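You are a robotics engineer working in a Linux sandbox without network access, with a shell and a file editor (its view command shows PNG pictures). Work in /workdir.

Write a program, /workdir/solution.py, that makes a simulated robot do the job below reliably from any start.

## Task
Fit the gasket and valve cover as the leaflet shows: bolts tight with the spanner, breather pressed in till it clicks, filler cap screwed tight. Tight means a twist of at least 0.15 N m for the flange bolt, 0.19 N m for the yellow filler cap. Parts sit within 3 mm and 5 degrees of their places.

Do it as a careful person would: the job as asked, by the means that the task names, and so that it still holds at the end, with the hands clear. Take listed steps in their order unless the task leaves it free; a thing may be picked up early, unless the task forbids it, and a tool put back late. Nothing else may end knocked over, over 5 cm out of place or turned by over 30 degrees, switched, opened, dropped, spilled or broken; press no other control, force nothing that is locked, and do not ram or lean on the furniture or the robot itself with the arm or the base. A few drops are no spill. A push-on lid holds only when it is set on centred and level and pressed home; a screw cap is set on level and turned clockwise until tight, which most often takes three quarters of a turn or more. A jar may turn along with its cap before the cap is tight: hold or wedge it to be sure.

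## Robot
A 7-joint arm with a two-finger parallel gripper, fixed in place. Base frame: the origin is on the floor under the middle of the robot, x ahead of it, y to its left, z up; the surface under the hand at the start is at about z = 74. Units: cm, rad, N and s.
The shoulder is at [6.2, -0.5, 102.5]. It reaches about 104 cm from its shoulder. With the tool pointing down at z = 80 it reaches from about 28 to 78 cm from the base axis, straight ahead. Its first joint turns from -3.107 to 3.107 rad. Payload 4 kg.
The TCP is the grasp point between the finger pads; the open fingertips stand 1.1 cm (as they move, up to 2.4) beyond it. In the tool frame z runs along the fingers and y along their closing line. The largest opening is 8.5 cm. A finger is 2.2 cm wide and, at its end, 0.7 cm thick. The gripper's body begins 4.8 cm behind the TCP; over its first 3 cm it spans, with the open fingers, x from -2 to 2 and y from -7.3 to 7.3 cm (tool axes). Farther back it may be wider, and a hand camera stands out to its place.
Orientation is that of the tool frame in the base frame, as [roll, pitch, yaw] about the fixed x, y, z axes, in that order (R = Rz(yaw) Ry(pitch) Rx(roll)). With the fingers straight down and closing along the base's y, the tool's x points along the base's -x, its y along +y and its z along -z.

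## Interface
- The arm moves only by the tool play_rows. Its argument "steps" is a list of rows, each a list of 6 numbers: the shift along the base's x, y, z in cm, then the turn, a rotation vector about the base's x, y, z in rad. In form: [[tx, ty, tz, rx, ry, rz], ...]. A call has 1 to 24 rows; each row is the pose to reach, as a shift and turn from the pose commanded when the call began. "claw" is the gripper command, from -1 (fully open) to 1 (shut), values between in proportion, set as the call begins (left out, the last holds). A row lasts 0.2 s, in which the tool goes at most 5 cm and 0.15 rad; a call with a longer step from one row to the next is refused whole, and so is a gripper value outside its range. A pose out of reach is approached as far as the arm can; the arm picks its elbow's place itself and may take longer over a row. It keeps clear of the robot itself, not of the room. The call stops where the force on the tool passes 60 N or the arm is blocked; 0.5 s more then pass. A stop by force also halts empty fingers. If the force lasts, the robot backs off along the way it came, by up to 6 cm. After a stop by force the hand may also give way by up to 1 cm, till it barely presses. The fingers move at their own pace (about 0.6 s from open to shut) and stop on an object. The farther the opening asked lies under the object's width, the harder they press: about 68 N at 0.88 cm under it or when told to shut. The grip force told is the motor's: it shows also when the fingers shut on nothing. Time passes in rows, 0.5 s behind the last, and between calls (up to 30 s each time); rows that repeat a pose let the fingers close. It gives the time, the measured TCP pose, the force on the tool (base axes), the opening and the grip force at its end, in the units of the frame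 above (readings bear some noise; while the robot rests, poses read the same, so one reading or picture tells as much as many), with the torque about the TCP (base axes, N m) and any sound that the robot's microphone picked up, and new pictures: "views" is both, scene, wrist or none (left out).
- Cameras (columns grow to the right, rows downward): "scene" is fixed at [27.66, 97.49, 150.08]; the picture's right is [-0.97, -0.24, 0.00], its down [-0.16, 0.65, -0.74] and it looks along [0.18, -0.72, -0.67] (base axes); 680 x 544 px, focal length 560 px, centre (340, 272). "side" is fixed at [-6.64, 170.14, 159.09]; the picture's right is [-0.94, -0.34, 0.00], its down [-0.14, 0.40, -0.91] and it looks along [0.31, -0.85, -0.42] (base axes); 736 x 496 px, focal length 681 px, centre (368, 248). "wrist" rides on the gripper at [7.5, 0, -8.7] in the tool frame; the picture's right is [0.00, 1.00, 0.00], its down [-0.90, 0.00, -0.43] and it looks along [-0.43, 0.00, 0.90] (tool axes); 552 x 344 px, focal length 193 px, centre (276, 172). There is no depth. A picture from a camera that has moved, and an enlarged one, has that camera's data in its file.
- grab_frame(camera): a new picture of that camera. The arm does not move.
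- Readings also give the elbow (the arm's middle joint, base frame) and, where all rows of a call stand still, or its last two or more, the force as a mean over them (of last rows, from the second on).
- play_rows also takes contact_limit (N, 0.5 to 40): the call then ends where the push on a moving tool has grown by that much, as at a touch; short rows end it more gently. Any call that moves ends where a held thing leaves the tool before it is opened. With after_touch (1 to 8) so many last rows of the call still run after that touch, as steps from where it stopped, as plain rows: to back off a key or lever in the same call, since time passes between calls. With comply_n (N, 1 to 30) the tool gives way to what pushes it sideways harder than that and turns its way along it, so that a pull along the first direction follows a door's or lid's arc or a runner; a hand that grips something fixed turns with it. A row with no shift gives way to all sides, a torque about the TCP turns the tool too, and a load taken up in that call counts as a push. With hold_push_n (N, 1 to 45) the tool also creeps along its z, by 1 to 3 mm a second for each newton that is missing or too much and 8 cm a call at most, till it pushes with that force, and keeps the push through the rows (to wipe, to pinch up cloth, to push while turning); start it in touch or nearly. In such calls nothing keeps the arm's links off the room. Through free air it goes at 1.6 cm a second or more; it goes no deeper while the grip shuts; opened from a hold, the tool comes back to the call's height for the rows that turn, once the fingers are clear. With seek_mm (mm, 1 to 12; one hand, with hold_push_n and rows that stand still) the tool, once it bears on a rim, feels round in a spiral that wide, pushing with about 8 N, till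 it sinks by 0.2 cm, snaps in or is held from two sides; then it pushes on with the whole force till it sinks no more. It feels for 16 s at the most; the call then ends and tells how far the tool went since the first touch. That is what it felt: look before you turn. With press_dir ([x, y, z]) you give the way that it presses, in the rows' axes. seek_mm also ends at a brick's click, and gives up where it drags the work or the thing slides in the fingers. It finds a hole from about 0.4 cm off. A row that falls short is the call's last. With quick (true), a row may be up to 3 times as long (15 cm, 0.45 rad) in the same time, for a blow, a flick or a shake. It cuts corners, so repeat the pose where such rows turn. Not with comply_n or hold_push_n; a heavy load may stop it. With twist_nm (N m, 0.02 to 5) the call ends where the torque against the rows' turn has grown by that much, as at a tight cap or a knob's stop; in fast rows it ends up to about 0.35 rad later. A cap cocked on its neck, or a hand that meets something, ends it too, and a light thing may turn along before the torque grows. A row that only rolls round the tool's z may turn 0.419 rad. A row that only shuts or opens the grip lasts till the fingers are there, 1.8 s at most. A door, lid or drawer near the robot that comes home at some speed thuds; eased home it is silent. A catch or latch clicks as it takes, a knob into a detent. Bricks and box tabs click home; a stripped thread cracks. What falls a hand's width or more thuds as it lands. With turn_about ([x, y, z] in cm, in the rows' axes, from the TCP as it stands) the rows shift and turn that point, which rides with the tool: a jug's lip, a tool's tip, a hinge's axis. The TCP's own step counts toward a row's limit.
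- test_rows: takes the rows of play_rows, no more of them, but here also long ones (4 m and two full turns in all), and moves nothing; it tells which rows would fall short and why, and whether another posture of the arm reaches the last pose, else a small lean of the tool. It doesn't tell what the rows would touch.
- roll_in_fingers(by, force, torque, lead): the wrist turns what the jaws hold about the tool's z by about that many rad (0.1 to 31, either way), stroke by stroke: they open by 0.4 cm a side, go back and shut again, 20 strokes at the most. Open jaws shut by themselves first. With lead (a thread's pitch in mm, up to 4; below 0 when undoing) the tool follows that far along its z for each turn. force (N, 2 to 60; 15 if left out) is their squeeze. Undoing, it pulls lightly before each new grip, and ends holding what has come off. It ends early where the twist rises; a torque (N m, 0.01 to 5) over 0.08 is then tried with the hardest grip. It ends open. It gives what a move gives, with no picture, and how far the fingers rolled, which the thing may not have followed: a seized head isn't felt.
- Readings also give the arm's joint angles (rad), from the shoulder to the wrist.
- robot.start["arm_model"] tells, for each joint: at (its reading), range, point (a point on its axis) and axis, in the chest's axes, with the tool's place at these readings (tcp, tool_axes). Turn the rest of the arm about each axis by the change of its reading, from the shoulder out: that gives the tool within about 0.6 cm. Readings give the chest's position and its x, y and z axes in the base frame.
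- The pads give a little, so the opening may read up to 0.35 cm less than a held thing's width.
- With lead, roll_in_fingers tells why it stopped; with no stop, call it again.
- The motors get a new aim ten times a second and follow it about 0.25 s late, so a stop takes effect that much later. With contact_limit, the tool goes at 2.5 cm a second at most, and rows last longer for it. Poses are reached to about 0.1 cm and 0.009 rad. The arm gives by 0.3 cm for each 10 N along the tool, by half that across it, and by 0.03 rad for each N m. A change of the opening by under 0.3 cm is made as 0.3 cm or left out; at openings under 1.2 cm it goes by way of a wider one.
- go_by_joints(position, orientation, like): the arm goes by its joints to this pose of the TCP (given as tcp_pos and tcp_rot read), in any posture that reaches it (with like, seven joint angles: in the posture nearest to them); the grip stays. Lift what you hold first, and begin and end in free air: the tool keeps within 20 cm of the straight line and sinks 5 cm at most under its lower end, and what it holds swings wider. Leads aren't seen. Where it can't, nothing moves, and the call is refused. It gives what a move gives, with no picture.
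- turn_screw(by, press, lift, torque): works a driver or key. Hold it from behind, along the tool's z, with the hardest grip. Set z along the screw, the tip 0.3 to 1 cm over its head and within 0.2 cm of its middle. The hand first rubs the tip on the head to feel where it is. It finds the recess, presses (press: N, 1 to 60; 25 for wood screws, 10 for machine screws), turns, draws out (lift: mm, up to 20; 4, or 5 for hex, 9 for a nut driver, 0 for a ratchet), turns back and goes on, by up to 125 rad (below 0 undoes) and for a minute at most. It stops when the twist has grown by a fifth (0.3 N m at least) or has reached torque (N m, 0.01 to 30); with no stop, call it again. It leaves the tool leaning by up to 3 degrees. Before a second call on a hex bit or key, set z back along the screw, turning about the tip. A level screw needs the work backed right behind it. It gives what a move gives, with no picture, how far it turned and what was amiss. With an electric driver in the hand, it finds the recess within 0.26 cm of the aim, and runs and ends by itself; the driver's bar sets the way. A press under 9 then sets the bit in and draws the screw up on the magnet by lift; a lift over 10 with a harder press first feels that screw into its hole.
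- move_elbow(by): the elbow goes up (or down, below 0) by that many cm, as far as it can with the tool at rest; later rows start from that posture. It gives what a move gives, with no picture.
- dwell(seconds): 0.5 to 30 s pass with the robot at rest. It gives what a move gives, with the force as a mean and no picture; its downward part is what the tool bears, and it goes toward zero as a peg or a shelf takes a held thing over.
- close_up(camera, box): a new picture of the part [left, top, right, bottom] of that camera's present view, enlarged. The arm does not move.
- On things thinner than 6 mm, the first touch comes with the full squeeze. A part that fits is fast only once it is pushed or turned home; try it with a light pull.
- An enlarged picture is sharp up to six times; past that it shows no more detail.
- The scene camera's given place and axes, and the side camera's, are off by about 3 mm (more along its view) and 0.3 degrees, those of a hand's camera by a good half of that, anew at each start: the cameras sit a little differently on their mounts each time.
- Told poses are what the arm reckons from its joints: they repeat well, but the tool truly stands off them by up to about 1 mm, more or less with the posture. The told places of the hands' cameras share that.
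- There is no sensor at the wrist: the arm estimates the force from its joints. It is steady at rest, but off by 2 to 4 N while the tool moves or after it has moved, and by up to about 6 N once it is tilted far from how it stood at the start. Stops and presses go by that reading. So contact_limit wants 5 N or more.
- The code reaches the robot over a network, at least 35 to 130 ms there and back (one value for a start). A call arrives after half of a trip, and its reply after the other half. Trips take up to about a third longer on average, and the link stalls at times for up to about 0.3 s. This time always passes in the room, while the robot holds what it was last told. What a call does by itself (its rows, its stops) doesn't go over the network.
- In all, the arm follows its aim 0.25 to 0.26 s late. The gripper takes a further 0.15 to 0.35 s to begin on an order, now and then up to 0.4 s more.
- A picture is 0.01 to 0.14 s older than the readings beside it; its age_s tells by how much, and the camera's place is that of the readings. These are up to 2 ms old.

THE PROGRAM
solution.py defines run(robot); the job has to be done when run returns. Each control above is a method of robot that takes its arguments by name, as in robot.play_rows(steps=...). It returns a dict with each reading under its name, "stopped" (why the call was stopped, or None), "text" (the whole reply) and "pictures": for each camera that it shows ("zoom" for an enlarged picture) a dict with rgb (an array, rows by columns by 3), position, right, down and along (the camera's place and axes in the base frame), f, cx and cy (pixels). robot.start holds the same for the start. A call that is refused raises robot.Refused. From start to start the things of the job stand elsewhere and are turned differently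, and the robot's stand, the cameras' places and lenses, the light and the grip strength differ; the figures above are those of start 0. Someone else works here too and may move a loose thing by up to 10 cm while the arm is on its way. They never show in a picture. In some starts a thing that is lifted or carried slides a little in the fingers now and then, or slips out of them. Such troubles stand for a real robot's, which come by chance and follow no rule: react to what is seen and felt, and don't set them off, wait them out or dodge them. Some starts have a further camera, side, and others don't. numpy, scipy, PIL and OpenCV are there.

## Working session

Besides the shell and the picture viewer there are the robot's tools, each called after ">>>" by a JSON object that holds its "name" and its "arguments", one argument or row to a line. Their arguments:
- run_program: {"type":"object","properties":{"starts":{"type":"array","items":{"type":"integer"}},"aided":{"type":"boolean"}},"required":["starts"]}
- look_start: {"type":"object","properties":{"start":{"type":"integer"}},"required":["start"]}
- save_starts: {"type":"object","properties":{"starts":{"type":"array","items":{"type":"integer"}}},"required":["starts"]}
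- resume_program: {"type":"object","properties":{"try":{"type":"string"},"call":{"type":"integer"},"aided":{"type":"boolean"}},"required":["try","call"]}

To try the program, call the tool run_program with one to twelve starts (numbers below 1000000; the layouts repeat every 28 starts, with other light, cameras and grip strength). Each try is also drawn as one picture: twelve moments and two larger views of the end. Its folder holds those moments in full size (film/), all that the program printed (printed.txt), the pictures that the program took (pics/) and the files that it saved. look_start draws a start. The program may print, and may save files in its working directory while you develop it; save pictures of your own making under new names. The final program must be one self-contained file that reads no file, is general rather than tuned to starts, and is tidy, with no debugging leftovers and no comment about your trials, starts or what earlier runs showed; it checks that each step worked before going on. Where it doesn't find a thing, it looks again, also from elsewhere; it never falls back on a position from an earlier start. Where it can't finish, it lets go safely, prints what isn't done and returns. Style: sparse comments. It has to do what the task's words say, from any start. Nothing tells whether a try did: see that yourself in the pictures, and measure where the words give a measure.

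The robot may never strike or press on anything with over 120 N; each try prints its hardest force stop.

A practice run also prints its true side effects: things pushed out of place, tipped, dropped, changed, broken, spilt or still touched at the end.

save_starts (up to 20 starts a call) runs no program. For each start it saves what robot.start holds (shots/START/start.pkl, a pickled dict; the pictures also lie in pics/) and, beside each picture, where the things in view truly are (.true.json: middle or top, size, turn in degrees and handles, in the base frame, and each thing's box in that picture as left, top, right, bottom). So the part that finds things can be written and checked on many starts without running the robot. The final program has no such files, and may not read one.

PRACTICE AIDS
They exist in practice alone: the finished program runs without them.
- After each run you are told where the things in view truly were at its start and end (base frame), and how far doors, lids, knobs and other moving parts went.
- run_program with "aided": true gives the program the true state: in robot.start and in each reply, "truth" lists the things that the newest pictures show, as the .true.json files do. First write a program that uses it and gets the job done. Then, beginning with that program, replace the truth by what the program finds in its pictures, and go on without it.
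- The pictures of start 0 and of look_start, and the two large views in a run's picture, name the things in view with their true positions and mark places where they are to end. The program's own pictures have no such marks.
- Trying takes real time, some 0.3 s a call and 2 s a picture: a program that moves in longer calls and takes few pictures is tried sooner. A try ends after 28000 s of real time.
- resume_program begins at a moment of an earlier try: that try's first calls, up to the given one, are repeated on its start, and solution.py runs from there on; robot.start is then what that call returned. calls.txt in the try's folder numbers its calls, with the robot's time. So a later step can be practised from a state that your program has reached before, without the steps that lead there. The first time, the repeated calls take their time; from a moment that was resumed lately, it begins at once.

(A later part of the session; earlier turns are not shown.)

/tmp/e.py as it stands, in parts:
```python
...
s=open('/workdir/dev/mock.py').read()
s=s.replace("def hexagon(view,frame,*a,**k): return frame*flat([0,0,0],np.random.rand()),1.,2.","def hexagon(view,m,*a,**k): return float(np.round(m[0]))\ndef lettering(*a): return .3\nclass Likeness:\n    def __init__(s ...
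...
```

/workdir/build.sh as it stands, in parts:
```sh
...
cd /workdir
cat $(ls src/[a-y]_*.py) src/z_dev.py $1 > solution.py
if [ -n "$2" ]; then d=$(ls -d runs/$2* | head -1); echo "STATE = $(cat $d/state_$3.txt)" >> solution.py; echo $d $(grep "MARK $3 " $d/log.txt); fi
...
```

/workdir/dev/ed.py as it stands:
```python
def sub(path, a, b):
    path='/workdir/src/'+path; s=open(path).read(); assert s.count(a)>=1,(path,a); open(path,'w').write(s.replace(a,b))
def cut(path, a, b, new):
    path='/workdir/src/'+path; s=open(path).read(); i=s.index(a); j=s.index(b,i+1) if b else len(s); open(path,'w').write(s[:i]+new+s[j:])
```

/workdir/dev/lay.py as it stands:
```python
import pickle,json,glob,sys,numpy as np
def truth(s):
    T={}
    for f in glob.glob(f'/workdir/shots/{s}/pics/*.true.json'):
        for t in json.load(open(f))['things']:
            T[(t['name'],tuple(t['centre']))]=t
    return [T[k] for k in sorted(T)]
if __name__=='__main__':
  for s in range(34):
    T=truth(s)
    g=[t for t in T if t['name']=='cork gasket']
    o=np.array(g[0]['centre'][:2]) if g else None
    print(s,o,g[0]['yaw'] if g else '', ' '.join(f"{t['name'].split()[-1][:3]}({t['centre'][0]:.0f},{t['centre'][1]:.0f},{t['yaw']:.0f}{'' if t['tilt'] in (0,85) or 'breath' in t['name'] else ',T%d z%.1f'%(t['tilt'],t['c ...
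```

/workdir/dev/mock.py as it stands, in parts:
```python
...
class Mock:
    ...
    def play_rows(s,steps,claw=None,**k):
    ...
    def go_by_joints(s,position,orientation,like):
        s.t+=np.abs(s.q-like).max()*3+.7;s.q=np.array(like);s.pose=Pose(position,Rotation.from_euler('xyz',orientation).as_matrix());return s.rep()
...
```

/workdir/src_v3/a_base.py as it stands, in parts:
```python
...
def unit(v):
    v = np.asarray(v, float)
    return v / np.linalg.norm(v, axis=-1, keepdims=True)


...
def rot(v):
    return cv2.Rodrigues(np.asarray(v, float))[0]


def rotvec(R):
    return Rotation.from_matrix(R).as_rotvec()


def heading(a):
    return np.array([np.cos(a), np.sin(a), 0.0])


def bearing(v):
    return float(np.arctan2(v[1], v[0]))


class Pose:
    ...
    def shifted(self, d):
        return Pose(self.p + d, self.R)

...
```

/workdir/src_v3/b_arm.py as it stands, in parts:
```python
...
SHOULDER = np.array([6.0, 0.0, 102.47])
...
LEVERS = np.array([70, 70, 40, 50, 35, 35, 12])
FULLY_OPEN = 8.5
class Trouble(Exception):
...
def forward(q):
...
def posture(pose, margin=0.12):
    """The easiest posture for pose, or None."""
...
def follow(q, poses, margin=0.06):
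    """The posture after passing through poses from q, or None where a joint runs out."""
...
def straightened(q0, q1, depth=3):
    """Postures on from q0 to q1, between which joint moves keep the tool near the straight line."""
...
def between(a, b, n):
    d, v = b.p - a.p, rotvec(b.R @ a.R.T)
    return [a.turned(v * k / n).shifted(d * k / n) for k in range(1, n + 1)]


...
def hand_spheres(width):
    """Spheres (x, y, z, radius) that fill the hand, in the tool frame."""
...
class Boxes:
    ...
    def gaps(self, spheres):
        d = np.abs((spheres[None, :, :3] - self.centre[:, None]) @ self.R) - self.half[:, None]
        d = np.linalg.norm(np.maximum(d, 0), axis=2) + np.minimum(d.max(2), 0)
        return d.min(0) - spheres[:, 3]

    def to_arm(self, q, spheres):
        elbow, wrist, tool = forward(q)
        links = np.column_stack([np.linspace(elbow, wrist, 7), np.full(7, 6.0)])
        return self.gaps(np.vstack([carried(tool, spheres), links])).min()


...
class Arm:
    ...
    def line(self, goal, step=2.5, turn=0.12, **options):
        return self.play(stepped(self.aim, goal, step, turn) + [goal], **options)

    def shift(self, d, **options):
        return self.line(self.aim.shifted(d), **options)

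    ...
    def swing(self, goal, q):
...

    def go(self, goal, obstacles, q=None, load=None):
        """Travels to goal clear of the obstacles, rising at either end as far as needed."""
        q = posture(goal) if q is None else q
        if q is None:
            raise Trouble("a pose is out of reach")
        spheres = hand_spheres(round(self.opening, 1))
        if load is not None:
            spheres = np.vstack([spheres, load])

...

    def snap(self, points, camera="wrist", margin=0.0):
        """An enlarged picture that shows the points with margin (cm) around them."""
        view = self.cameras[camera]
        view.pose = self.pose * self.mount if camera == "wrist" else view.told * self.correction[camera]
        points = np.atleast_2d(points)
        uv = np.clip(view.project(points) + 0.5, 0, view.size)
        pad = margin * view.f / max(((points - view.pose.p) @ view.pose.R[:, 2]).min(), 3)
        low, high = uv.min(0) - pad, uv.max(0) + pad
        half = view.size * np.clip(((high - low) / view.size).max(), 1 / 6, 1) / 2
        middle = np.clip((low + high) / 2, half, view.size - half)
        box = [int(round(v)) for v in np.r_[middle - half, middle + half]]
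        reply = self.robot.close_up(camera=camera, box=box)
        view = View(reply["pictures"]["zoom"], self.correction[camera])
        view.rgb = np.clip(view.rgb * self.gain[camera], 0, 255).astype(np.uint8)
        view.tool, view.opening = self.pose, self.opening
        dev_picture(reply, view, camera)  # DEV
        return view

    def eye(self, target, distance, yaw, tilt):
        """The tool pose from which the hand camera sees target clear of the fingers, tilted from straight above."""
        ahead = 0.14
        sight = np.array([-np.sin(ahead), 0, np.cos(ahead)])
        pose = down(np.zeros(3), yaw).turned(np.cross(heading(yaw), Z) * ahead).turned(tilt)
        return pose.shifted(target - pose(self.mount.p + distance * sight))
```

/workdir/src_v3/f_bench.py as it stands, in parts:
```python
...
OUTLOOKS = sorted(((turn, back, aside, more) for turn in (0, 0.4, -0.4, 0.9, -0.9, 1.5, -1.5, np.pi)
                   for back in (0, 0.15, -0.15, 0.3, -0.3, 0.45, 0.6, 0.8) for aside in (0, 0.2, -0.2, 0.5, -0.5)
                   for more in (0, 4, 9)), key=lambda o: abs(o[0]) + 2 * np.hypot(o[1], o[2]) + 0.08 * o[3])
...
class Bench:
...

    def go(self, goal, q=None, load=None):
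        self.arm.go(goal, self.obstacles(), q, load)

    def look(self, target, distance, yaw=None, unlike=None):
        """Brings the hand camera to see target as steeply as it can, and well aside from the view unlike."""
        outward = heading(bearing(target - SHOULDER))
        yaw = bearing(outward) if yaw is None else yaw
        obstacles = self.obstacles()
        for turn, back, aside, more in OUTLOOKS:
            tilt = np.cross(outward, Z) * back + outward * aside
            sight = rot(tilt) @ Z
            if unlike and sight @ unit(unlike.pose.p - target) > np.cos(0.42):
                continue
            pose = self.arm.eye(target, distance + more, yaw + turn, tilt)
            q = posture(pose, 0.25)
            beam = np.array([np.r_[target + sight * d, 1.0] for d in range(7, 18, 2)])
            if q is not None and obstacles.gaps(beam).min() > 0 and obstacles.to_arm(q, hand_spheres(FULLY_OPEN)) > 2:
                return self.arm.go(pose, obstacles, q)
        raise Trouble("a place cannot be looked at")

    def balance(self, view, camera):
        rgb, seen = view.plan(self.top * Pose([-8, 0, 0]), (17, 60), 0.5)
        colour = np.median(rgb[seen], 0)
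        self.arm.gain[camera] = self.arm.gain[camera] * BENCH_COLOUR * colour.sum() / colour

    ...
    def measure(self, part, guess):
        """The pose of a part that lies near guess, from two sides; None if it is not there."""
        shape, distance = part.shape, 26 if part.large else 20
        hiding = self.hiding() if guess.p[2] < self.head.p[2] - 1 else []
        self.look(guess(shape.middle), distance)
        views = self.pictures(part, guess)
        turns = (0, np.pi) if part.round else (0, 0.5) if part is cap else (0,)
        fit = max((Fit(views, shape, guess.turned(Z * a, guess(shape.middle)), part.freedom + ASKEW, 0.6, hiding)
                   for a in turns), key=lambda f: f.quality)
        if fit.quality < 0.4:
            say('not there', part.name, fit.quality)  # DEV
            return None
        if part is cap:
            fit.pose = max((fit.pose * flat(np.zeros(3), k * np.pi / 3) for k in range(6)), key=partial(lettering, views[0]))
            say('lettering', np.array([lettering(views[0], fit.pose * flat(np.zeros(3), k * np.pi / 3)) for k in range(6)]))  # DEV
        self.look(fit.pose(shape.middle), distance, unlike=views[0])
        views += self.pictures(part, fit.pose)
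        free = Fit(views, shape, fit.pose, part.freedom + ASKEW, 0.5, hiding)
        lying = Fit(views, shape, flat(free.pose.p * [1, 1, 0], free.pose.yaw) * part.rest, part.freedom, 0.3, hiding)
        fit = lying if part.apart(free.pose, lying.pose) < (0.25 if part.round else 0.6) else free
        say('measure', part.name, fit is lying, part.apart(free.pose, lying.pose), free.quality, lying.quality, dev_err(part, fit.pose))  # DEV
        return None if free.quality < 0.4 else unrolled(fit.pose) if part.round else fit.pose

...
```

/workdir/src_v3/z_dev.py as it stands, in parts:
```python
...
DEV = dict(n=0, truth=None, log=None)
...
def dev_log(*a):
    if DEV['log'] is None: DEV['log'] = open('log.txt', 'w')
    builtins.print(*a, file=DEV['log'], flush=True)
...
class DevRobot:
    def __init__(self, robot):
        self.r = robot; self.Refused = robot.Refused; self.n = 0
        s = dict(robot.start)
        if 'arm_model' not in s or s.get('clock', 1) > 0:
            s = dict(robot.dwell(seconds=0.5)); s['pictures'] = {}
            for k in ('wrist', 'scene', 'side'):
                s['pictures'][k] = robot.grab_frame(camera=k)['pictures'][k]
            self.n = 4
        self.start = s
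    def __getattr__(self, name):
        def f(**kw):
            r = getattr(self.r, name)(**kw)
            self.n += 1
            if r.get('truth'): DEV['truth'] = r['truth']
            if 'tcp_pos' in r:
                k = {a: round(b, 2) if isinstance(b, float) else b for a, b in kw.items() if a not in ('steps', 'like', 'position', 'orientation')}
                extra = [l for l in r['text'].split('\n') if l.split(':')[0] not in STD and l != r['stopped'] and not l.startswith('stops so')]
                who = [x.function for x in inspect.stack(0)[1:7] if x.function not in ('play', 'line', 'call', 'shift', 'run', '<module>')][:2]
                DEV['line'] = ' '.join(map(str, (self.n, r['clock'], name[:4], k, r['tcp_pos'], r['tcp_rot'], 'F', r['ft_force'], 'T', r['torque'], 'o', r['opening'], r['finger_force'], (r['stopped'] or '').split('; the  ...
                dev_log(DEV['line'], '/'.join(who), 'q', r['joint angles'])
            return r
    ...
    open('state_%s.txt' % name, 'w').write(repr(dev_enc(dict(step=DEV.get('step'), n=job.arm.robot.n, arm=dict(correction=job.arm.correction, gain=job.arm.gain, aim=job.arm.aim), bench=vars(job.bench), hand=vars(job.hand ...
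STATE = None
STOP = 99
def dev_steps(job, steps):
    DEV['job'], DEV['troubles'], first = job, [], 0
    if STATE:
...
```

```bash
cd /workdir && cat src/i_job.py
```

```text
# ---------------------------------------------------------------- the job

BOLT_TWIST, CAP_TWIST = 0.5, 0.6
BOLT_TIP = np.array([4.3, 0, 0])
THREAD, PITCH = 0.55, 0.1
HEX_TOP, HEX_ACROSS = 0.83, 0.98
JAW_HEIGHT = HEX_TOP - 0.26
STANDOFF, ENGAGED = 2.0, 0.25
SWEEP = np.radians(np.arange(0, 71, 5))


def jaws_at(centre, slope, yaw, off):
    """The spanner with its jaws drawn off a bolt's centre, the shaft rising by slope."""
    along = heading(yaw + JAW_ANGLE)
    return flat(centre - off * along, yaw).turned(np.cross(Z, along) * slope, centre)


class Job:
    def __init__(self, robot):
        self.arm = Arm(robot)
        self.bench = Bench(self.arm)
        self.hand = Hand(self.arm, self.bench)
        self.spanner_rest = None

    @property
    def mouths(self):
        return self.bench.fitted[cover][0](np.column_stack([BOLT_HOLES, np.full(len(BOLT_HOLES), BOSS_HEIGHT)]))

    def fix(self, part, thing, seat):
        self.bench.loose[part].remove(thing)
        self.bench.fitted[part].append(seat)

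    def inspect(self, part, thing, seat, allowed):
        """Checks that the gasket or the cover lies on its seat."""
        bench = self.bench
        bench.look(bench.head.p, 27, bench.head.yaw)
        fit = Fit(bench.pictures(part, seat), part.shape, seat, (0.5, 0.5, 0.3, 0.05, 0.05, 0.03), 0.5)
        level = Fit([e.view for e in fit.edges[::len(fit.edges) // 2]], part.shape, flat(fit.pose.p, fit.pose.yaw).at_height(seat.p[2]), FLAT_FREEDOM, 0.2)
        say('laid', part.name, seat.inv() * fit.pose, fit.quality, seat.inv() * level.pose, level.quality, dev_err(part, level.pose), tru(part.name))  # DEV
        if level.quality < 0.4 or part.apart(level.pose, seat) > allowed or part.apart(fit.pose, level.pose) > 0.5:
            bench.loose[part] = [fit.pose]
            raise Trouble("the %s does not lie on its seat" % part.name)
        self.fix(part, thing, level.pose)

    def lay_gasket(self):
        hand, seat = self.hand, self.bench.head
        hand.take(gasket, towards([seat.shifted(Z)]))
        hand.carry([seat.shifted(Z)])
        goal = seat * Pose(0.7 * Z, rot(np.cross(seat.inv()(self.arm.pose.p) * X, Z) * 0.013))
        hand.steer(goal.shifted(Z))
        hand.lower(goal, 6)
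        self.inspect(gasket, hand.release(2.0), seat, 0.25)

    def lay_cover(self):
        hand, seat = self.hand, self.bench.head.shifted(GASKET_THICK * Z)
        hand.take(cover, towards([seat]))
        hand.carry([seat])
        hand.steer(seat.shifted(Z))
        say('lower', hand.lower(seat, 10))
        self.inspect(cover, hand.release(hand.hold.gape), seat, 0.25)

    def stand_over(self, point, yaws, widths, skip, rise):
        """Brings the open fingers over point, as upright as the arm can; returns the pose with their tips on it."""
        arm, obstacles = self.arm, self.bench.obstacles(skip)
        back = np.cross(heading(bearing(point - SHOULDER)), Z)
        for lean in np.arange(0, 0.3, 0.02):
            poses = [down(point + Z * fingertip(widths[0]), yaw).turned(back * lean, point) for yaw in yaws]
            way = easiest(poses, Pose(), obstacles, widths, rise=rise)
            if way:
                say('over', lean, way[2])  # DEV
                arm.grip(widths[1])
                self.bench.go(way[1].shifted(rise * Z), way[2])
                return way[1]
        raise Trouble("the hand cannot get over a part")

    def insert_bolt(self, k):
        arm, bench, hand, mouth = self.arm, self.bench, self.hand, self.mouths[k]
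        goals = upright_at(mouth + 3.0 * Z)
        hand.take(bolt, towards(goals, 2.0))
        goal = hand.carry(goals, 2.0, 3.0)
        arm.snap([mouth, mouth + 6 * Z], 'scene', 2)  # DEV
        hand.steer(goal.shifted(1.6 * Z), BOLT_TIP)
        say('aim', dev_err(bolt, hand.thing), (hand.thing(BOLT_TIP) - mouth))  # DEV
        if hand.lower(goal, 6, beyond=0) > 0.5:
            say('SEEK', hand.thing(BOLT_TIP) - mouth)  # DEV
            arm.play([arm.aim] * 3, hold_push_n=8, seek_mm=5, press_dir=[0, 0, -1])
            last()  # DEV
            if hand.thing.p[2] - goal.p[2] > 1.0 or np.linalg.norm((hand.thing.p - mouth)[:2]) > 0.7:
                raise Trouble("the bolt did not go into its hole")
        backwards = -unit(arm.pose.R[:, 2] * (X + Y))
        arm.grip(2.6)
        thing = hand.release(2.6, 3 * backwards + Z)
        standing = Pose(mouth + THREAD * Z, goal.R)
        fit = Fit([arm.snap(mouth + 1.5 * Z, margin=2.5)], BOLT_HEAD, standing, (0.3, 0.05, 0.05, 0.4, 0, 0), 0.4)
        say('stands', standing.inv() * fit.pose, fit.quality, dev_err(bolt, standing))  # DEV
        if fit.quality < 0.4:
            raise Trouble("the bolt does not stand in its hole")
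        self.fix(bolt, thing, standing)

    def run_down(self, k):
        """Turns a bolt in with a light grip, only as far as it runs freely."""
        arm, bolts, mouth = self.arm, self.bench.fitted[bolt], self.mouths[k]
        yaws = bearing(mouth - SHOULDER) + np.array([0.52])
        pose = self.stand_over(bolts[k].p + 0.3 * Z, yaws, (HEX_ACROSS, 2.2), bolts[k], 2.0)
        upright, stops = pose.R[2, 2] < -0.9999, 0
        if arm.settle(pose, contact_limit=10):
            raise Trouble("the fingers did not get round the bolt's head")
        for _ in range(8 if upright else 50):
            stop = arm.call("roll_in_fingers", by=10.4 if upright else 1.05, force=7, torque=0.06, lead=10 * PITCH)
            rolled = arm.reply["fingers rolled"]
            say('rolled', rolled, bool(stop))  # DEV
            sunk = min(rolled / (2 * np.pi) * PITCH, bolts[k].p[2] - mouth[2])
            bolts[k], pose = bolts[k].shifted(-sunk * Z), pose.shifted(-sunk * Z)
            stops = stops + 1 if stop and rolled < 0.7 else int(bool(stop))
            if stops == 2:
                break
            arm.settle(down(pose.p, arm.pose.yaw) if upright else pose, turn=0.14)
        arm.shift(2 * Z, contact_limit=25)
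        fit = Fit([arm.snap(mouth, margin=2)], BOLT_HEAD, Pose(mouth, UPRIGHT), (0.5, 0.06, 0.06, 0.4, 0, 0), 0.4)
        say('down', bolts[k].p - mouth, fit.pose.p - mouth, fit.quality, dev_err(bolt, Pose(mouth, UPRIGHT)))  # DEV
        if stops < 2:
            raise Trouble("the bolt does not run down")
        bolts[k] = Pose(mouth, bolts[k].R)

    def swing_of(self, k, held, obstacles):
        """The easiest stretch through which the spanner can turn a bolt, as (cost, slope, last yaw); or None."""
        centre = self.mouths[k] + JAW_HEIGHT * Z
        shaft = balls(np.arange(-15.5, -1.9, 0.5), [-0.4, 0.4], [0], 0.38)
        for slope in (0.06, 0.13, 0.22):
            ways = []
            for yaw in np.arange(0, 2 * np.pi - 0.01, SWEEP[1]):
                way = True
                for jaws in (jaws_at(centre, slope, yaw, off) for off in (0, STANDOFF)):
                    way = (way and obstacles.gaps(carried(jaws, shaft)).min() > 0
                           and ease(jaws * held.inv(), obstacles, (1.0,), 2.0, 0.25))
                ways.append(way)
            swings = [((ways * 2)[i:i + len(SWEEP)], i * SWEEP[1]) for i in range(len(ways))]
            swings = [(max(way[0] for way in swing) + 5 * slope, slope, yaw) for swing, yaw in swings
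                      if all(swing) and np.abs(np.diff([way[1] for way in swing], axis=0)).max() < 1.2]
            if swings:
                return min(swings)
        return None

    def take_spanner(self, k):
        def onward(hold, obstacles):
            swings = [self.swing_of(n, hold.held, obstacles) for n in range(k, bolt.count)]
            return swings[0] and np.mean([swing[0] if swing else 20 for swing in swings])

        self.hand.take(spanner, onward)
        self.spanner_rest = self.spanner_rest or self.hand.origin

    def return_spanner(self):
        hand = self.hand
        if hand.part is None:
            hand.take(spanner, towards([self.spanner_rest]))
        thing = self.bench.locate(spanner, hand.put_down([self.spanner_rest]))
        if spanner.apart(thing, self.spanner_rest) > 3:
            raise Trouble("the spanner is not back on its rest")

    def twist(self, centre):
        return self.arm.torque[2] + np.cross(self.arm.pose.p - centre, self.arm.force)[2] / 100

    def bring_spanner(self, k):
        """Brings the spanner's jaws before a bolt; returns their slope and the yaw at which strokes end."""
        hand = self.hand
        for _ in range(5):
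            planned = hand.planned
            swing = hand.part and self.swing_of(k, planned, self.bench.obstacles())
            if not swing or spanner.apart(planned, hand.gripped) > 2.5:
                if hand.part:
                    hand.let_go()
                self.take_spanner(k)
                continue
            _, slope, end = swing
            goal = hand.carry([jaws_at(self.mouths[k] + JAW_HEIGHT * Z, slope, end + SWEEP[9], STANDOFF)], 0.0, 2.0)
            if hand.planned is planned and not hand.steer(goal):
                return slope, end
        raise Trouble("the spanner cannot be brought to a bolt")

    def sight_bolt(self, k):
        """Sees the jaws and the bolt's head in one picture; returns the head's middle and the bearing of a corner."""
        hand, mouth = self.hand, self.mouths[k]
        for _ in range(2):
            hand.check()
            view = self.arm.snap([hand.thing.p, mouth + JAW_HEIGHT * Z], margin=1.4)
            head = Fit([view], BOLT_HEAD, Pose(mouth, UPRIGHT), (0, 0.3, 0.3, 0.3, 0, 0), 0.35)
            if hand.sight([view], Shape(JAWS, any_edge)) > 0.7 and head.quality > 0.4:
                return head.pose.p + JAW_HEIGHT * Z, hexagon(view, head.pose.p + HEX_TOP * Z, HEX_ACROSS)
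            hand.watch()
        raise Trouble("the spanner's jaws are not seen before the bolt")

    def engage(self, jaws, yaw):
        """Slides the jaws onto the head, trying a little to either side where they butt on it."""
        arm, hand = self.arm, self.hand
        for aside, turn in ((0, 0), (0.07, 0), (-0.07, 0), (0, 0.05), (0, -0.05)):
            offset = np.cross(Z, heading(yaw + JAW_ANGLE)) * aside
            hand.steer(jaws(yaw + turn, 1.6).shifted(offset))
            arm.line(jaws(yaw + turn, ENGAGED).shifted(offset) * hand.held.inv(), step=0.2, contact_limit=10)
            say('engage', aside, turn, jaws(yaw, ENGAGED).inv() * hand.thing, arm.force)  # DEV
            if np.linalg.norm(hand.thing.p - jaws(yaw, ENGAGED).p) < 0.3:
                return True
        return False

    def stroke(self, jaws, yaw, end):
        """Turns the bolt until it is tight or the swing ends; returns the yaw reached, and whether it is tight."""
        arm, tool = self.arm, self.hand.held.inv()
        twists = [0.0] * 3
        while yaw > end + 0.05 and np.mean(twists[-3:]) < BOLT_TWIST and twists[-1] < 2 * BOLT_TWIST:
            yaw -= SWEEP[1]
            arm.play([jaws(yaw, ENGAGED) * tool] * 3, twist_nm=0.8)
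            twists.append(self.twist(jaws(yaw, 0).p))
        say('stroke', np.degrees([yaw, end]), np.round(twists[3:], 2))  # DEV
        yaw += 0.02 + 0.08 * np.clip(twists[-1], 0, 1)
        arm.play([jaws(yaw, ENGAGED) * tool] * 3)
        return yaw, np.mean(twists[-3:]) >= BOLT_TWIST or twists[-1] >= 2 * BOLT_TWIST

    def tighten(self, k):
        """Takes strokes until two in a row, each with the spanner set on anew, meet the full twist."""
        arm, hand = self.arm, self.hand
        planned, firm = False, 0
        for _ in range(14):
            if planned is not hand.planned:
                slope, end = self.bring_spanner(k)
                planned, yaw = hand.planned, end + SWEEP[9]
            centre, corner = self.sight_bolt(k)
            start = end + SWEEP[-1] - (end + SWEEP[-1] + JAW_ANGLE - corner) % (np.pi / 3)
            if arm.play([jaws_at(centre, slope, a, STANDOFF) * hand.held.inv() for a in np.r_[np.linspace(yaw, start, 14), start]]):
                raise Trouble("the spanner was stopped beside the bolt")
            centre, corner = self.sight_bolt(k)
            yaw = start + np.clip(wrap(corner - JAW_ANGLE - start, np.pi / 3) / 2, -0.05, 0.05)
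            say('hex', centre - self.mouths[k], np.degrees([start, yaw]))  # DEV
            jaws = partial(jaws_at, centre, slope)
            if self.engage(jaws, yaw):
                yaw, tight = self.stroke(jaws, yaw, end)
                firm = firm + 1 if tight else 0
            arm.line(jaws(yaw, STANDOFF) * hand.held.inv(), step=0.4)
            if firm == 2:
                arm.shift(2 * Z)
                return
        raise Trouble("a bolt did not come tight")

    def press(self):
        """Pushes down in small steps until the breather clicks or the push is as hard as it may be."""
        arm, start = self.arm, self.arm.force[2]
        for _ in range(20):
            if "snap" in arm.heard or arm.force[2] - start > 46 or arm.play([arm.aim.shifted(-0.15 * Z)] * 3):
                break
        say('pressed', arm.heard, arm.force[2] - start, tru('breather'))  # DEV
        arm.shift(Z * 0.012 * max(arm.force[2] - start, 0), step=0.2)

    def press_breather(self):
        arm, hand = self.arm, self.hand
        goals = upright_at(self.bench.fitted[cover][0](GROMMET))
        hand.take(breather, towards(goals))
        goal = hand.carry(goals, rise=3.0)
        hand.steer(goal.shifted(1.6 * Z), 1.2 * X)
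        arm.snap([goal.p, goal.p + 6 * Z], 'scene', 2)  # DEV
        say('aim', dev_err(breather, hand.thing))  # DEV
        arm.heard = ""
        left = hand.lower(goal, 6)
        say('left', left)  # DEV
        self.press()
        say("at", hand.thing.p - goal.p)  # DEV
        thing = hand.release(hand.hold.width + 1.4, Z - 3 * unit(arm.pose.R[:, 2] * (X + Y)))
        arm.snap([goal.p, goal.p + 6 * Z], 'scene', 2)  # DEV
        say('is', dev_err(breather, goal))  # DEV
        if "snap" not in arm.heard:
            raise Trouble("the breather did not click in")
        self.fix(breather, thing, goal)

    def set_cap(self):
        hand = self.hand
        goals = [flat(self.bench.fitted[cover][0](FILLER - 0.2 * Z), yaw) for yaw in np.arange(12) * np.pi / 6]
        hand.take(cap, towards(goals, rise=2.0))
        goal = hand.carry(goals, rise=2.0)
        hand.steer(goal.shifted(0.7 * Z))
        say('aim', dev_err(cap, hand.thing), hand.lower(goal, 6))
        self.fix(cap, hand.release(hand.hold.width + 1.4, 2.8 * Z), goal)

    def screw_cap(self):
        arm, thing = self.arm, self.bench.fitted[cap][0]
        pose = self.stand_over(thing.p + 2.35 * Z, (thing.yaw, thing.yaw + np.pi), (1.2, 3.2), thing, 1.8)
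        fit = Fit(self.bench.pictures(cap, thing), CAP, thing, FLAT_FREEDOM, 0.4)
        say('cap', thing.inv() * fit.pose, fit.quality, tru('cap'))  # DEV
        arm.settle(pose, contact_limit=10)
        for _ in range(6):
            arm.grip(0)
            arm.play([arm.aim.turned(-Z * a, thing.p) for a in np.linspace(0, np.pi, 24)], hold_push_n=6, twist_nm=0.5)
            last(); say(tru('cap'))  # DEV
            if arm.reply["stopped"]:
                twists = []
                while len(twists) < 8 and max(twists, default=0) < CAP_TWIST:
                    arm.play([arm.aim.turned(-Z * 0.02, thing.p)] * 3)
                    twists.append(self.twist(thing.p))
                say(np.round(twists, 2))  # DEV
                if twists[-1] >= CAP_TWIST:
                    arm.play([arm.pose] * 2)
                    arm.grip(3.2)
                    arm.shift(2.2 * Z)
                    return
            arm.grip(5.6)
            pose = pose.turned(pose.R[:, 2] * -wrap(arm.pose.yaw - pose.yaw)).at_height(arm.pose.p[2])
            turns = [pose.turned(-pose.R[:, 2] * a) for a in np.linspace(0, np.pi, 23)]
            arm.play(turns + turns[-1:])
        raise Trouble("the filler cap did not come tight")

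    def stand_clear(self):
        self.bench.look(self.bench.top([-10, 0, 0]), 42, self.bench.head.yaw)

    def steps(self):
        bolts = range(bolt.count)
        return ([("find the cylinder head", self.bench.find_head), ("find the parts", self.bench.survey),
                 ("lay the gasket", self.lay_gasket), ("lay the cover", self.lay_cover)]
                + [("%s bolt %d" % (name, k + 1), partial(step, k)) for k in bolts
                   for name, step in (("insert", self.insert_bolt), ("run down", self.run_down))]
                + [("tighten bolt %d" % (k + 1), partial(self.tighten, k)) for k in bolts]
                + [("put the spanner back", self.return_spanner), ("press the breather in", self.press_breather),
                   ("set the filler cap on", self.set_cap), ("screw the filler cap tight", self.screw_cap)])

    def attempt(self, name, step, tries=3):
        for _ in range(tries):
            try:
                step()
                return True
            except (Trouble, self.arm.robot.Refused) as trouble:
                print("%s: %s" % (name, trouble))
                dev_trouble(name, trouble)  # DEV
                try:
                    self.hand.let_go()
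                except (Trouble, self.arm.robot.Refused) as trouble:
                    print("letting go: %s" % trouble)
        return False


def run(robot):
    robot = DevRobot(robot)  # DEV
    job = Job(robot)
    steps = job.steps()
    steps = dev_steps(job, steps)  # DEV
    while steps and job.attempt(*steps[0]):
        del steps[0]
    if job.bench.head:
        job.attempt("stand clear", job.stand_clear)
    print("Not done: " + ", ".join(name for name, _ in steps) if steps else "Done.")
    dev_end(steps)  # DEV
```

View /workdir/start0/pics/000_scene.png

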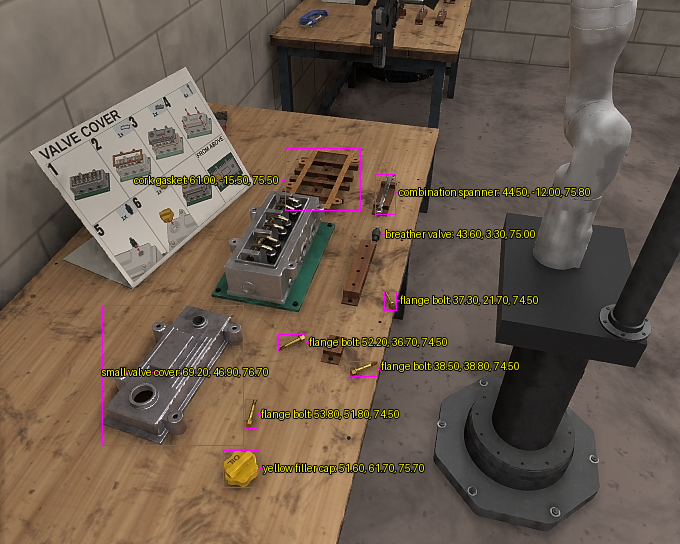

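```bash
cd /workdir && ls dev exp; cat dev/u.py dev/mk.sh dev/ed.py; wc -l dev/mock.py; cat dev/mock.py; ls runs | tail -14; du -sh runs; df -h . | tail -1
```

```text
dev:
cal.py
coarse.py
col.py
det.py
drops.py
ed.py
lay.py
lg.sh
m0.png
m1.png
m2.png
m3.png
m4.png
map.py
mk.sh
mock.py
mont.py
pairs.pkl
plan.py
pv.py
ref.py
summ.py
tr.py
track.py
u.py
v.png
v2.png

exp:
e1.py
e10.py
e11.py
e2.py
e3.py
e4.py
e5.py
e6.py
e7.py
e8.py
e9.py
lib0.py
none.py
roll.py
slips.py
import sys,pickle,glob,json,os
sys.path.insert(0,'/workdir/dev')
exec(open('/workdir/src/a_base.py').read())
from mont import mont
np.set_printoptions(precision=3,suppress=True,linewidth=170)
def rundir(n):
    return sorted(glob.glob('/workdir/runs/%03d_*'%n))[0] if isinstance(n,int) else '/workdir/runs/'+n
def load(run,name):
    f=glob.glob(rundir(run)+f'/**/{name}.pkl',recursive=True)[0]
    d=pickle.load(open(f,'rb'));v=View(d['pic']);v.tool=Pose(d['p'],d['R']);v.truth=d.get('truth');v.d=d;return v
def grid(v,frame,half,step,tick=1):
    im,_=v.plan(frame,half,step);im=im.copy()
    h,w=im.shape[:2]
    o=im.copy()
    for k in np.arange(-int(half[0]/tick),int(half[0]/tick)+1)*tick:
        x=int(round(w//2+k/step));cv2.line(o,(x,0),(x,h),(0,255,255),1);cv2.putText(im,'%g'%k,(x+2,12),0,.4,(0,255,255),1)
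    for k in np.arange(-int(half[1]/tick),int(half[1]/tick)+1)*tick:
        y=int(round(h//2+k/step));cv2.line(o,(0,y),(w,y),(0,255,255),1);cv2.putText(im,'%g'%k,(2,y-2),0,.4,(0,255,255),1)
    return cv2.addWeighted(im,.8,o,.2,0)
def show(ims,cols=2,path='/workdir/dev/v.png'): mont(ims,cols,path)
def tri(obs):
    A=np.zeros((3,3));b=np.zeros(3)
    for v,uv in obs:
        d=v.ray(np.array(uv,float));M=np.eye(3)-np.outer(d,d);A+=M;b+=M@v.pose.p
    P=np.linalg.solve(A,b)
    return P,[np.round(v.project(P)-uv,1) for v,uv in obs]
from lay import truth
def start(s): return pickle.load(open(f'/workdir/shots/{s}/start.pkl','rb'))
def true_head(s):
    g=[t for t in truth(s%28) if t['name']=='cork gasket'][0]
    yaw=np.radians(round((g['yaw']+90)/45)*45)
    c=np.array(g['centre']);
    if s%28==15: c=np.array([66,-10.5,0])
    return flat(flat([c[0],c[1],81.8],yaw)([1,30.5,0]),yaw)
TOP=lambda p,a=0: Pose(p,rot(Z*a)@np.array([[0,1,0],[1,0,0],[0,0,-1.]]))
def pic(run,n):
    d=pickle.load(open(rundir(run)+'/v%03d.pkl'%n,'rb'));d['pic']['rgb']=cv2.imdecode(d['pic']['rgb'],1)
    v=View(d['pic']);v.pose=Pose(d['cp'],d['cR']);v.tool=Pose(d['p'],d['R']);v.truth=d.get('truth');v.opening=d['opening'];v.who=d['who'];v.number=n;v.camera=d['camera'];return v
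def tagged(run,tag):
    return [pic(run,int(l.split()[2])) for l in open(rundir(run)+'/log.txt') if l.startswith('TAG') and l.split()[1] in tag.split()]
def allpics(run):
    return [pic(run,int(os.path.basename(f)[1:4])) for f in sorted(glob.glob(rundir(run)+'/v[0-9]*.pkl'))]
def lab(im,t):
    im=np.ascontiguousarray(im).copy();cv2.putText(im,str(t),(4,16),0,.55,(0,0,0),3);cv2.putText(im,str(t),(4,16),0,.55,(0,255,255),1);return im
def runs(n): return [os.path.basename(x) for x in sorted(glob.glob('/workdir/runs/%03d_*'%n),key=lambda x:int(x.split('start')[1].split('_')[0]))]
def snum(r): return int(r.split('start')[1].split('_')[0])
def src(*names):
    for f in sorted(glob.glob('/workdir/src/[b-y]_*.py')): exec(compile(open(f).read(),f,'exec'),globals())
def dev_fit(*a): pass
def dev_log(*a): pass
def say(*a): print(*[np.round(x,3) if isinstance(x,(np.ndarray,float)) else x for x in a])
def draw(fits,v=None,k=2):
    if not isinstance(fits,list): fits=[fits]
    v=v or fits[0].edges[0].view
    im=cv2.resize(v.rgb,None,fx=k,fy=k,interpolation=cv2.INTER_CUBIC)
    for f in fits:
      for e in f.edges:
        if e.view is not v: continue
        for p,q,w in zip(v.project(f.pose(e.points)),e.found,e.weight):
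            good=w>.25 and np.linalg.norm(p-q)<1.5
            cv2.circle(im,tuple(np.round(((p+.5)*k-.5)*16).astype(int).tolist()),16,(0,255,0) if good else (255,0,0),-1,cv2.LINE_AA,4)
    return im
_g={}
def gains(run,cam='wrist'):
    if (run,cam) not in _g:
        H=true_head(snum(run)).at_height(74)
        v=tagged(run,'survey' if cam=='wrist' else 'scene')[-1 if cam!='wrist' else 2];im,ok=v.plan(H*Pose([-10,0,0]),(14,60),.5);m=np.median(im[ok],0)
        _g[run,cam]=np.array([.43,.333,.237])/(m/m.sum())
    return _g[run,cam]
def bal(run,tag):
    vs=tagged(run,tag)
    for v in vs: v.rgb=np.clip(v.rgb*gains(run,v.camera),0,255).astype(np.uint8)
    return vs
def x6(P): return np.r_[P.p*10,rotvec(P.R)*1000].round(1)
def fits_of(run):
    F={}
    try:
        f=open(rundir(run)+'/fits.pkl','rb')
        while True:
            rec,q,p,R=pickle.load(f)
            F.setdefault(tuple(sorted({r[0] for r in rec})),[]).append((Pose(p,R),q))
    except (EOFError,FileNotFoundError): return F
def measured(run,name):
    out=[];ns=[];F=None
    for l in open(rundir(run)+'/log.txt'):
        if l.startswith('PIC'): ns.append(int(l.split()[1]))
        if l.startswith('# measure '+name):
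            F=F or fits_of(run);k=tuple(ns[-(4 if name in('cover','gasket') else 2):])
            if k in F: out.append(([pic(run,n) for n in k],F[k][0][0]))
    return out
#!/bin/bash
export OMP_NUM_THREADS=1 OPENBLAS_NUM_THREADS=1
L=${@:-$(seq 0 27)}
echo $L | tr ' ' '\n' | xargs -P2 -n1 python3 /workdir/dev/mock.py 2>&1 | sort -n -s -k1,1 | cut -c1-260 | head -40
def sub(path, a, b):
    path='/workdir/src/'+path; s=open(path).read(); assert s.count(a)>=1,(path,a); open(path,'w').write(s.replace(a,b))
def cut(path, a, b, new):
    path='/workdir/src/'+path; s=open(path).read(); i=s.index(a); j=s.index(b,i+1) if b else len(s); open(path,'w').write(s[:i]+new+s[j:])
72 dev/mock.py
# kinematic mock with perfect sight: tests logic and planning.  usage: mock.py layouts...
exec(open('/workdir/dev/u.py').read());src()
import time,types,traceback
VERB='-v' in sys.argv
DEV={}
def say(*a):
    if VERB or a[0] in('aside','rake'): OUT.append(' '.join(str(np.round(x,2)) if isinstance(x,(float,np.ndarray)) else str(x) for x in a if not isinstance(x,Pose)))
def last(*a): pass
dev_mark=dev_picture=last
def dev_err(*a): return ''
tru=dev_err
def dev_trouble(n,t): OUT.append('TROUBLE %s: %s'%(n,t))
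class Fit:
    def __init__(s,views,shape,guess,*a,**k):
        s.pose=Pose(guess.p,guess.R);s.quality=1.;s.score=1
        s.edges=[types.SimpleNamespace(view=v,misses=lambda p:np.zeros(3),scale=1,weight=np.ones(50)) for v in views]
def hexagon(view,m,*a,**k): return float(np.round(m[0]))
def lettering(*a): return .3
class Likeness:
    def __init__(s,*a): pass
    def slide(s,v): return Pose()
class Mock:
    class Refused(Exception): pass
    def __init__(s,n):
        s.start=start(n);s.q=np.array(s.start['joint angles']);s.pose=forward(s.q)[2];s.open=8.5;s.n=0;s.t=0;s.flips=0
    def rep(s,stop=None,text='',**k):
        s.n+=1
        return dict(tcp_pos=s.pose.p,tcp_rot=Rotation.from_matrix(s.pose.R).as_euler('xyz'),opening=s.open,ft_force=[0,0,0],torque=[0,0,1.],finger_force=0,stopped=stop,text=text+' heard: snap',**{'joint angles':s.q},**k)
    def play_rows(s,steps,claw=None,**k):
        base=prev=s.job.arm.aim;assert 0<len(steps)<=24
        for r in steps:
            p=base.turned(r[3:]).shifted(r[:3]);v=rotvec(prev.R.T@p.R)
            assert np.linalg.norm(p.p-prev.p)<=5 and np.linalg.norm(v)<=(.419 if np.abs(v[:2]).max()<1e-3 else .15),'row too long'
            opts=[o for d in (0,-.01,.01,-.03,.03,-.08,.08,-.2,.2) for o in inverse(p,s.q[2]+d) if slack(o)>-.04]
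            q=min(opts,key=lambda o:np.linalg.norm(o-s.q),default=None)
            if q is None or np.abs(q-s.q).max()>1.5: OUT.append('SHORT');return s.rep(text='out of reach')
            s.q,s.pose,prev=q,p,p;s.t+=.2
        if claw is not None:
            s.open=(1-claw)/2*8.5
            f=sys._getframe(3)
            if f.f_code.co_name=='grasp' and s.open<f.f_locals['hold'].width: s.open=f.f_locals['hold'].width
            elif s.open==0 and 'cap' in f.f_code.co_name: s.open=1.2
        return s.rep('torque' if 'hold_push_n' in k and 'twist_nm' in k and np.random.rand()<.4 else None)
    def go_by_joints(s,position,orientation,like):
        s.t+=np.abs(s.q-like).max()*3+.7;s.q=np.array(like);s.pose=Pose(position,Rotation.from_euler('xyz',orientation).as_matrix());return s.rep()
    def roll_in_fingers(s,**k): return s.rep('the twist rose',**{'fingers rolled':.1})
def layout(n):
    f='/workdir/dev/layouts/%d.pkl'%n
    if os.path.exists(f):
        d=pickle.load(open(f,'rb'));return Pose(*d['leaflet']),{p:[Pose(*x) for x in d[p.name]] for p in PARTS}
    top=true_head(n).at_height(74);L={p:[] for p in PARTS};L[spanner]=[top*flat([-17.5,-34.3,1.8],-np.pi/2)]
    for t in truth(n):
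        k=t['name'].split()[-1];c=np.array(t['centre']);y=np.radians(t['yaw']);p=dict(cover=cover,cap=cap,gasket=gasket,valve=breather,bolt=bolt).get(k)
        if p: L[p].append(flat(c*[1,1,0],y+np.pi/2*p.large)*Pose(-p.shape.middle*X)*p.rest)
    return top*Pose(19*X),L
def make(n):
    r=Mock(n);j=r.job=Job(r);b=j.bench;b.head=true_head(n);b.leaflet,b.loose=layout(n);DEV['job']=j
    j.arm.snap=lambda *a,**k:types.SimpleNamespace(pose=j.arm.pose*j.arm.mount,tool=j.arm.pose)
    return j
_print=print
def print(*a): pass
if __name__=='__main__':
  for n in [int(a) for a in sys.argv[1:] if a[0]!='-'] or range(28):
    OUT=[];t=time.time();j=make(n);res='ok'
    try:
        for name,step in j.steps()[2:]:
            t1=time.time()
            if not j.attempt(name,step,1): res='FAIL';break
            if time.time()-t1>12: OUT.append('slow %s %.0f'%(name,time.time()-t1))
        j.stand_clear()
    except Exception: res='CRASH '+traceback.format_exc(-2)
    _print(n,res,'calls %d sim %.0f cpu %.0f'%(j.arm.robot.n,j.arm.robot.t,time.time()-t),('\n' if VERB else ' | ').join(OUT),flush=True)
022_start9
023_start9
024_start0
024_start10
024_start11
024_start12
024_start13
024_start14
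024_start16
024_start17
024_start2
024_start4
024_start5
024_start8
2.2G	runs
/dev/vda        252G  3.8G   78G   5% /
```

```bash
cd /workdir && cat > /tmp/e1.py <<'EOF'
import sys; sys.path.insert(0,'/workdir/dev')
from ed import *
cut('b_arm.py','    def go(self, goal, obstacles','    def snap(', '''    def route(self, goal, q, obstacles, spheres):
        """A clear way that rises at either end as far as needed, as (first pose, postures, last pose); or None."""
        def raised(pose, at, height):
            inwards = -heading(bearing(pose.p - SHOULDER))
            for pull in (0, 0.25, -0.25, 0.6):
                up = pose.shifted(height * (Z + pull * inwards))
                there = follow(at, between(pose, up, 3), 0.02) if height else at
                if there is not None:
                    return height, up, there, obstacles.to_arm(there, spheres)
            return None

        starts, ends = ([r for r in (raised(p, at, h) for h in (0, 5, 10, 16, 24, 32)) if r]
                        for p, at in ((self.aim, self.q), (goal, q)))
        routes = sorted(((a, b) for a in starts for b in ends), key=lambda r: r[0][0] + r[1][0])
        for (_, start, q0, gap0), (_, end, q1, gap1) in routes:
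            stops = straightened(q0, q1)
            way = [at for a, b in zip([q0] + stops, stops)
                   for at in np.linspace(a, b, int((np.abs(b - a) * LEVERS).max() / 2) + 2)]
            gone = 0.3 * np.arange(len(way))
            wanted = np.minimum(3.0, np.minimum(gap0 + gone, gap1 + gone[::-1]) - 0.3)
            if all(obstacles.to_arm(at, spheres) >= gap for at, gap in zip(way, wanted)):
                return start, stops if np.abs(q1 - q0).max() > 0.25 else [], end
        return None

    def go(self, goal, obstacles, q, load=np.zeros((0, 4))):
        """Travels to goal, to arrive in the posture q."""
        spheres = np.vstack([hand_spheres(round(self.opening, 1)), load])
        for _ in range(3):
            route = self.route(goal, q, obstacles, spheres)
            if route or self.shift(4 * Z, contact_limit=25):
                break
        if not route:
            raise Trouble("there is no clear way for the arm")
        start, stops, end = route
        if start.p[2] > self.aim.p[2] + 1 and self.line(start):
            raise Trouble("the arm could not rise")
        for at in stops:
            self.swing(end if at is stops[-1] else forward(at)[2], at)
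        if not stops and self.line(end) or end.p[2] > goal.p[2] + 1 and self.line(goal):
            raise Trouble("the arm was stopped on its way")
        if np.linalg.norm(self.pose.p - goal.p) > 0.5 or np.linalg.norm(rotvec(self.pose.R @ goal.R.T)) > 0.05:
            raise Trouble("the arm did not reach its pose")

''')
cut('f_bench.py','    def go(self, goal, q=None','    def balance(', '''    def look(self, target, distance, yaw=None, unlike=()):
        """Brings the hand camera to see target as steeply as it can, well aside from the views unlike, if it can."""
        outward = heading(bearing(target - SHOULDER))
        yaw = bearing(outward) if yaw is None else yaw
        obstacles = self.obstacles()
        for turn, back, aside, more in OUTLOOKS:
            tilt = np.cross(outward, Z) * back + outward * aside
            sight = rot(tilt) @ Z
            if any(sight @ unit(view.pose.p - target) > np.cos(0.42) for view in unlike):
                continue
            pose = self.arm.eye(target, distance + more, yaw + turn, tilt)
            q = posture(pose, 0.25)
            beam = np.array([np.r_[target + sight * d, 1.0] for d in range(7, 18, 2)])
            if q is not None and obstacles.gaps(beam).min() > 0 and obstacles.to_arm(q, hand_spheres(FULLY_OPEN)) > 2:
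                self.arm.go(pose, obstacles, q)
                return True
        return False

''')
sub('f_bench.py','unlike=views[0])','unlike=views)')
sub('f_bench.py','''    def look(self''','''    def go(self, goal, q, *load):
        self.arm.go(goal, self.obstacles(), q, *load)

    def look(self''')
sub('f_bench.py','for aside in (0, 0.2, -0.2, 0.5, -0.5)','for aside in (0, 0.2, -0.2, 0.5, -0.5, 0.7, -0.7)')
sub('z_dev.py','''            r = getattr(self.r, name)(**kw)
            self.n += 1
''','''            job = DEV.get('job'); part = job and job.hand.part
            if name == 'go_by_joints' and part and INJECT.get(part.name, 0) > DEV['rng'].random():
                INJECT[part.name] *= INJECT.get('decay', 0)
                t = min(DEV['rng'].uniform(0.1, 1.15), 1); q = job.arm.q + t * (np.array(kw['like']) - job.arm.q); P = forward(q)[2]
                try: self.r.go_by_joints(position=P.p.tolist(), orientation=Rotation.from_matrix(P.R).as_euler('xyz').tolist(), like=q.tolist()); self.n += 1
                except self.Refused: pass
                self.r.play_rows(steps=[[0] * 6] * 4, claw=float(max(1 - 2 * (job.arm.opening + DEV['rng'].uniform(0.8, 2.5)) / 8.5, -1)))
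                r = dict(self.r.play_rows(steps=[[0] * 6] * 4, claw=1.0)); self.n += 1
                r['stopped'] = 'INJECTED: the held thing left the tool'; r['text'] += '\\n' + r['stopped']
                dev_log('# INJECT', part.name, round(t, 2))
            else: r = getattr(self.r, name)(**kw)
            self.n += 1
''')
sub('z_dev.py',"        self.start = s\n","        self.start = s; DEV['rng'] = np.random.default_rng(int(abs(sum(s['pictures']['scene']['position'])) * 1000) + SEED)\n")
sub('z_dev.py',"STATE = None\n","STATE = None\nINJECT = {}\nSEED = 0\n")
EOF
python3 /tmp/e1.py; grep -h "left the tool" runs/024*/log.txt | cut -c1-330 | head -5; grep -c "left the tool" runs/024*/log.txt | tr '\n' ' '; grep -h "TROUBLE" runs/024*/log.txt | sort | uniq -c
```

```text
229 747.7 play {} [54.26, 5.57, 85.46] [3.084, 0.426, 1.847] F [-0.5, -0.1, -2.9] T [0.08, 0.04, 0.2] o 0.0 60.9 stopped in row 3: the held thing left the tool  go/go q [0.379, 0.632, -0.002, 1.751, 0.595, 0.838, 1.056]
632 1723.2 go_b {} [58.03, 35.11, 90.98] [-2.981, 0.258, -1.171] F [-0.8, 1.6, -1.2] T [-0.11, 0.12, 0.3] o 0.0 60.6 the held thing left the tool ['heard: thud', 'stopped: the held thing left the tool; the commanded pose is now the measured one'] swing/go q [0.469, 0.737, -0.007, 1.265, -0.29, 0.976, -1.522]
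39 101.8 play {'contact_limit': 25} [56.28, -11.16, 81.68] [-3.136, -0.002, -1.566] F [-1.7, 0.3, -0.7] T [-0.06, -0.28, -0.04] o 0.92 0.0 stopped in row 6: the held thing left the tool  grasp/take q [-0.201, 0.731, 0.033, 1.58, -0.03, 0.827, -1.319]
54 128.7 play {'contact_limit': 25} [56.31, -11.1, 81.66] [-3.142, 0.005, -1.564] F [-1.2, -0.5, -0.8] T [0.03, -0.05, 0.0] o 0.96 0.1 stopped in row 6: the held thing left the tool  grasp/take q [-0.209, 0.735, 0.023, 1.573, -0.028, 0.836, -1.319]
127 254.0 go_b {} [49.3, -13.28, 85.81] [3.104, 0.176, 2.284] F [-0.6, 0.8, 0.0] T [-0.02, -0.09, 0.22] o 0.0 55.6 the held thing left the tool ['heard: thud', 'stopped: the held thing left the tool; the commanded pose is now the measured one'] swing/go q [-0.274, 0.478, -0.03, 1.939, 0.157, 0.564, 2.41]
runs/024_start0/log.txt:0 runs/024_start10/log.txt:2 runs/024_start11/log.txt:0 runs/024_start12/log.txt:4 runs/024_start13/log.txt:0 runs/024_start14/log.txt:0 runs/024_start16/log.txt:0 runs/024_start17/log.txt:1 runs/024_start2/log.txt:0 runs/024_start4/log.txt:0 runs/024_start5/log.txt:0 runs/024_start8/log.txt:3       1 # TROUBLE insert bolt 1 the bolt cannot be reached
      1 # TROUBLE insert bolt 1 the bolt does not stand in its hole
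      2 # TROUBLE insert bolt 1 the bolt slipped out of the fingers
      4 # TROUBLE insert bolt 3 the bolt cannot be reached
      1 # TROUBLE insert bolt 3 the bolt does not stand in its hole
      3 # TROUBLE insert bolt 3 the bolt slipped out of the fingers
      1 # TROUBLE insert bolt 3 the bolt was not gripped
      1 # TROUBLE insert bolt 3 there is no clear way for the arm
      5 # TROUBLE insert bolt 4 the bolt cannot be reached
      1 # TROUBLE insert bolt 4 the bolt does not stand in its hole
      1 # TROUBLE lay the cover the cover is no longer where it was
      1 # TROUBLE lay the cover the cover slipped out of the fingers
      2 # TROUBLE lay the gasket the gasket slipped out of the fingers
      1 # TROUBLE press the breather in a place cannot be looked at
      1 # TROUBLE press the breather in the breather did not click in
      1 # TROUBLE press the breather in the breather slipped out of the fingers
      3 # TROUBLE press the breather in the breather was not found
      1 # TROUBLE put the spanner back the spanner slipped out of the fingers
      1 # TROUBLE put the spanner back the spanner was not found
      3 # TROUBLE tighten bolt 4 a bolt did not come tight
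```

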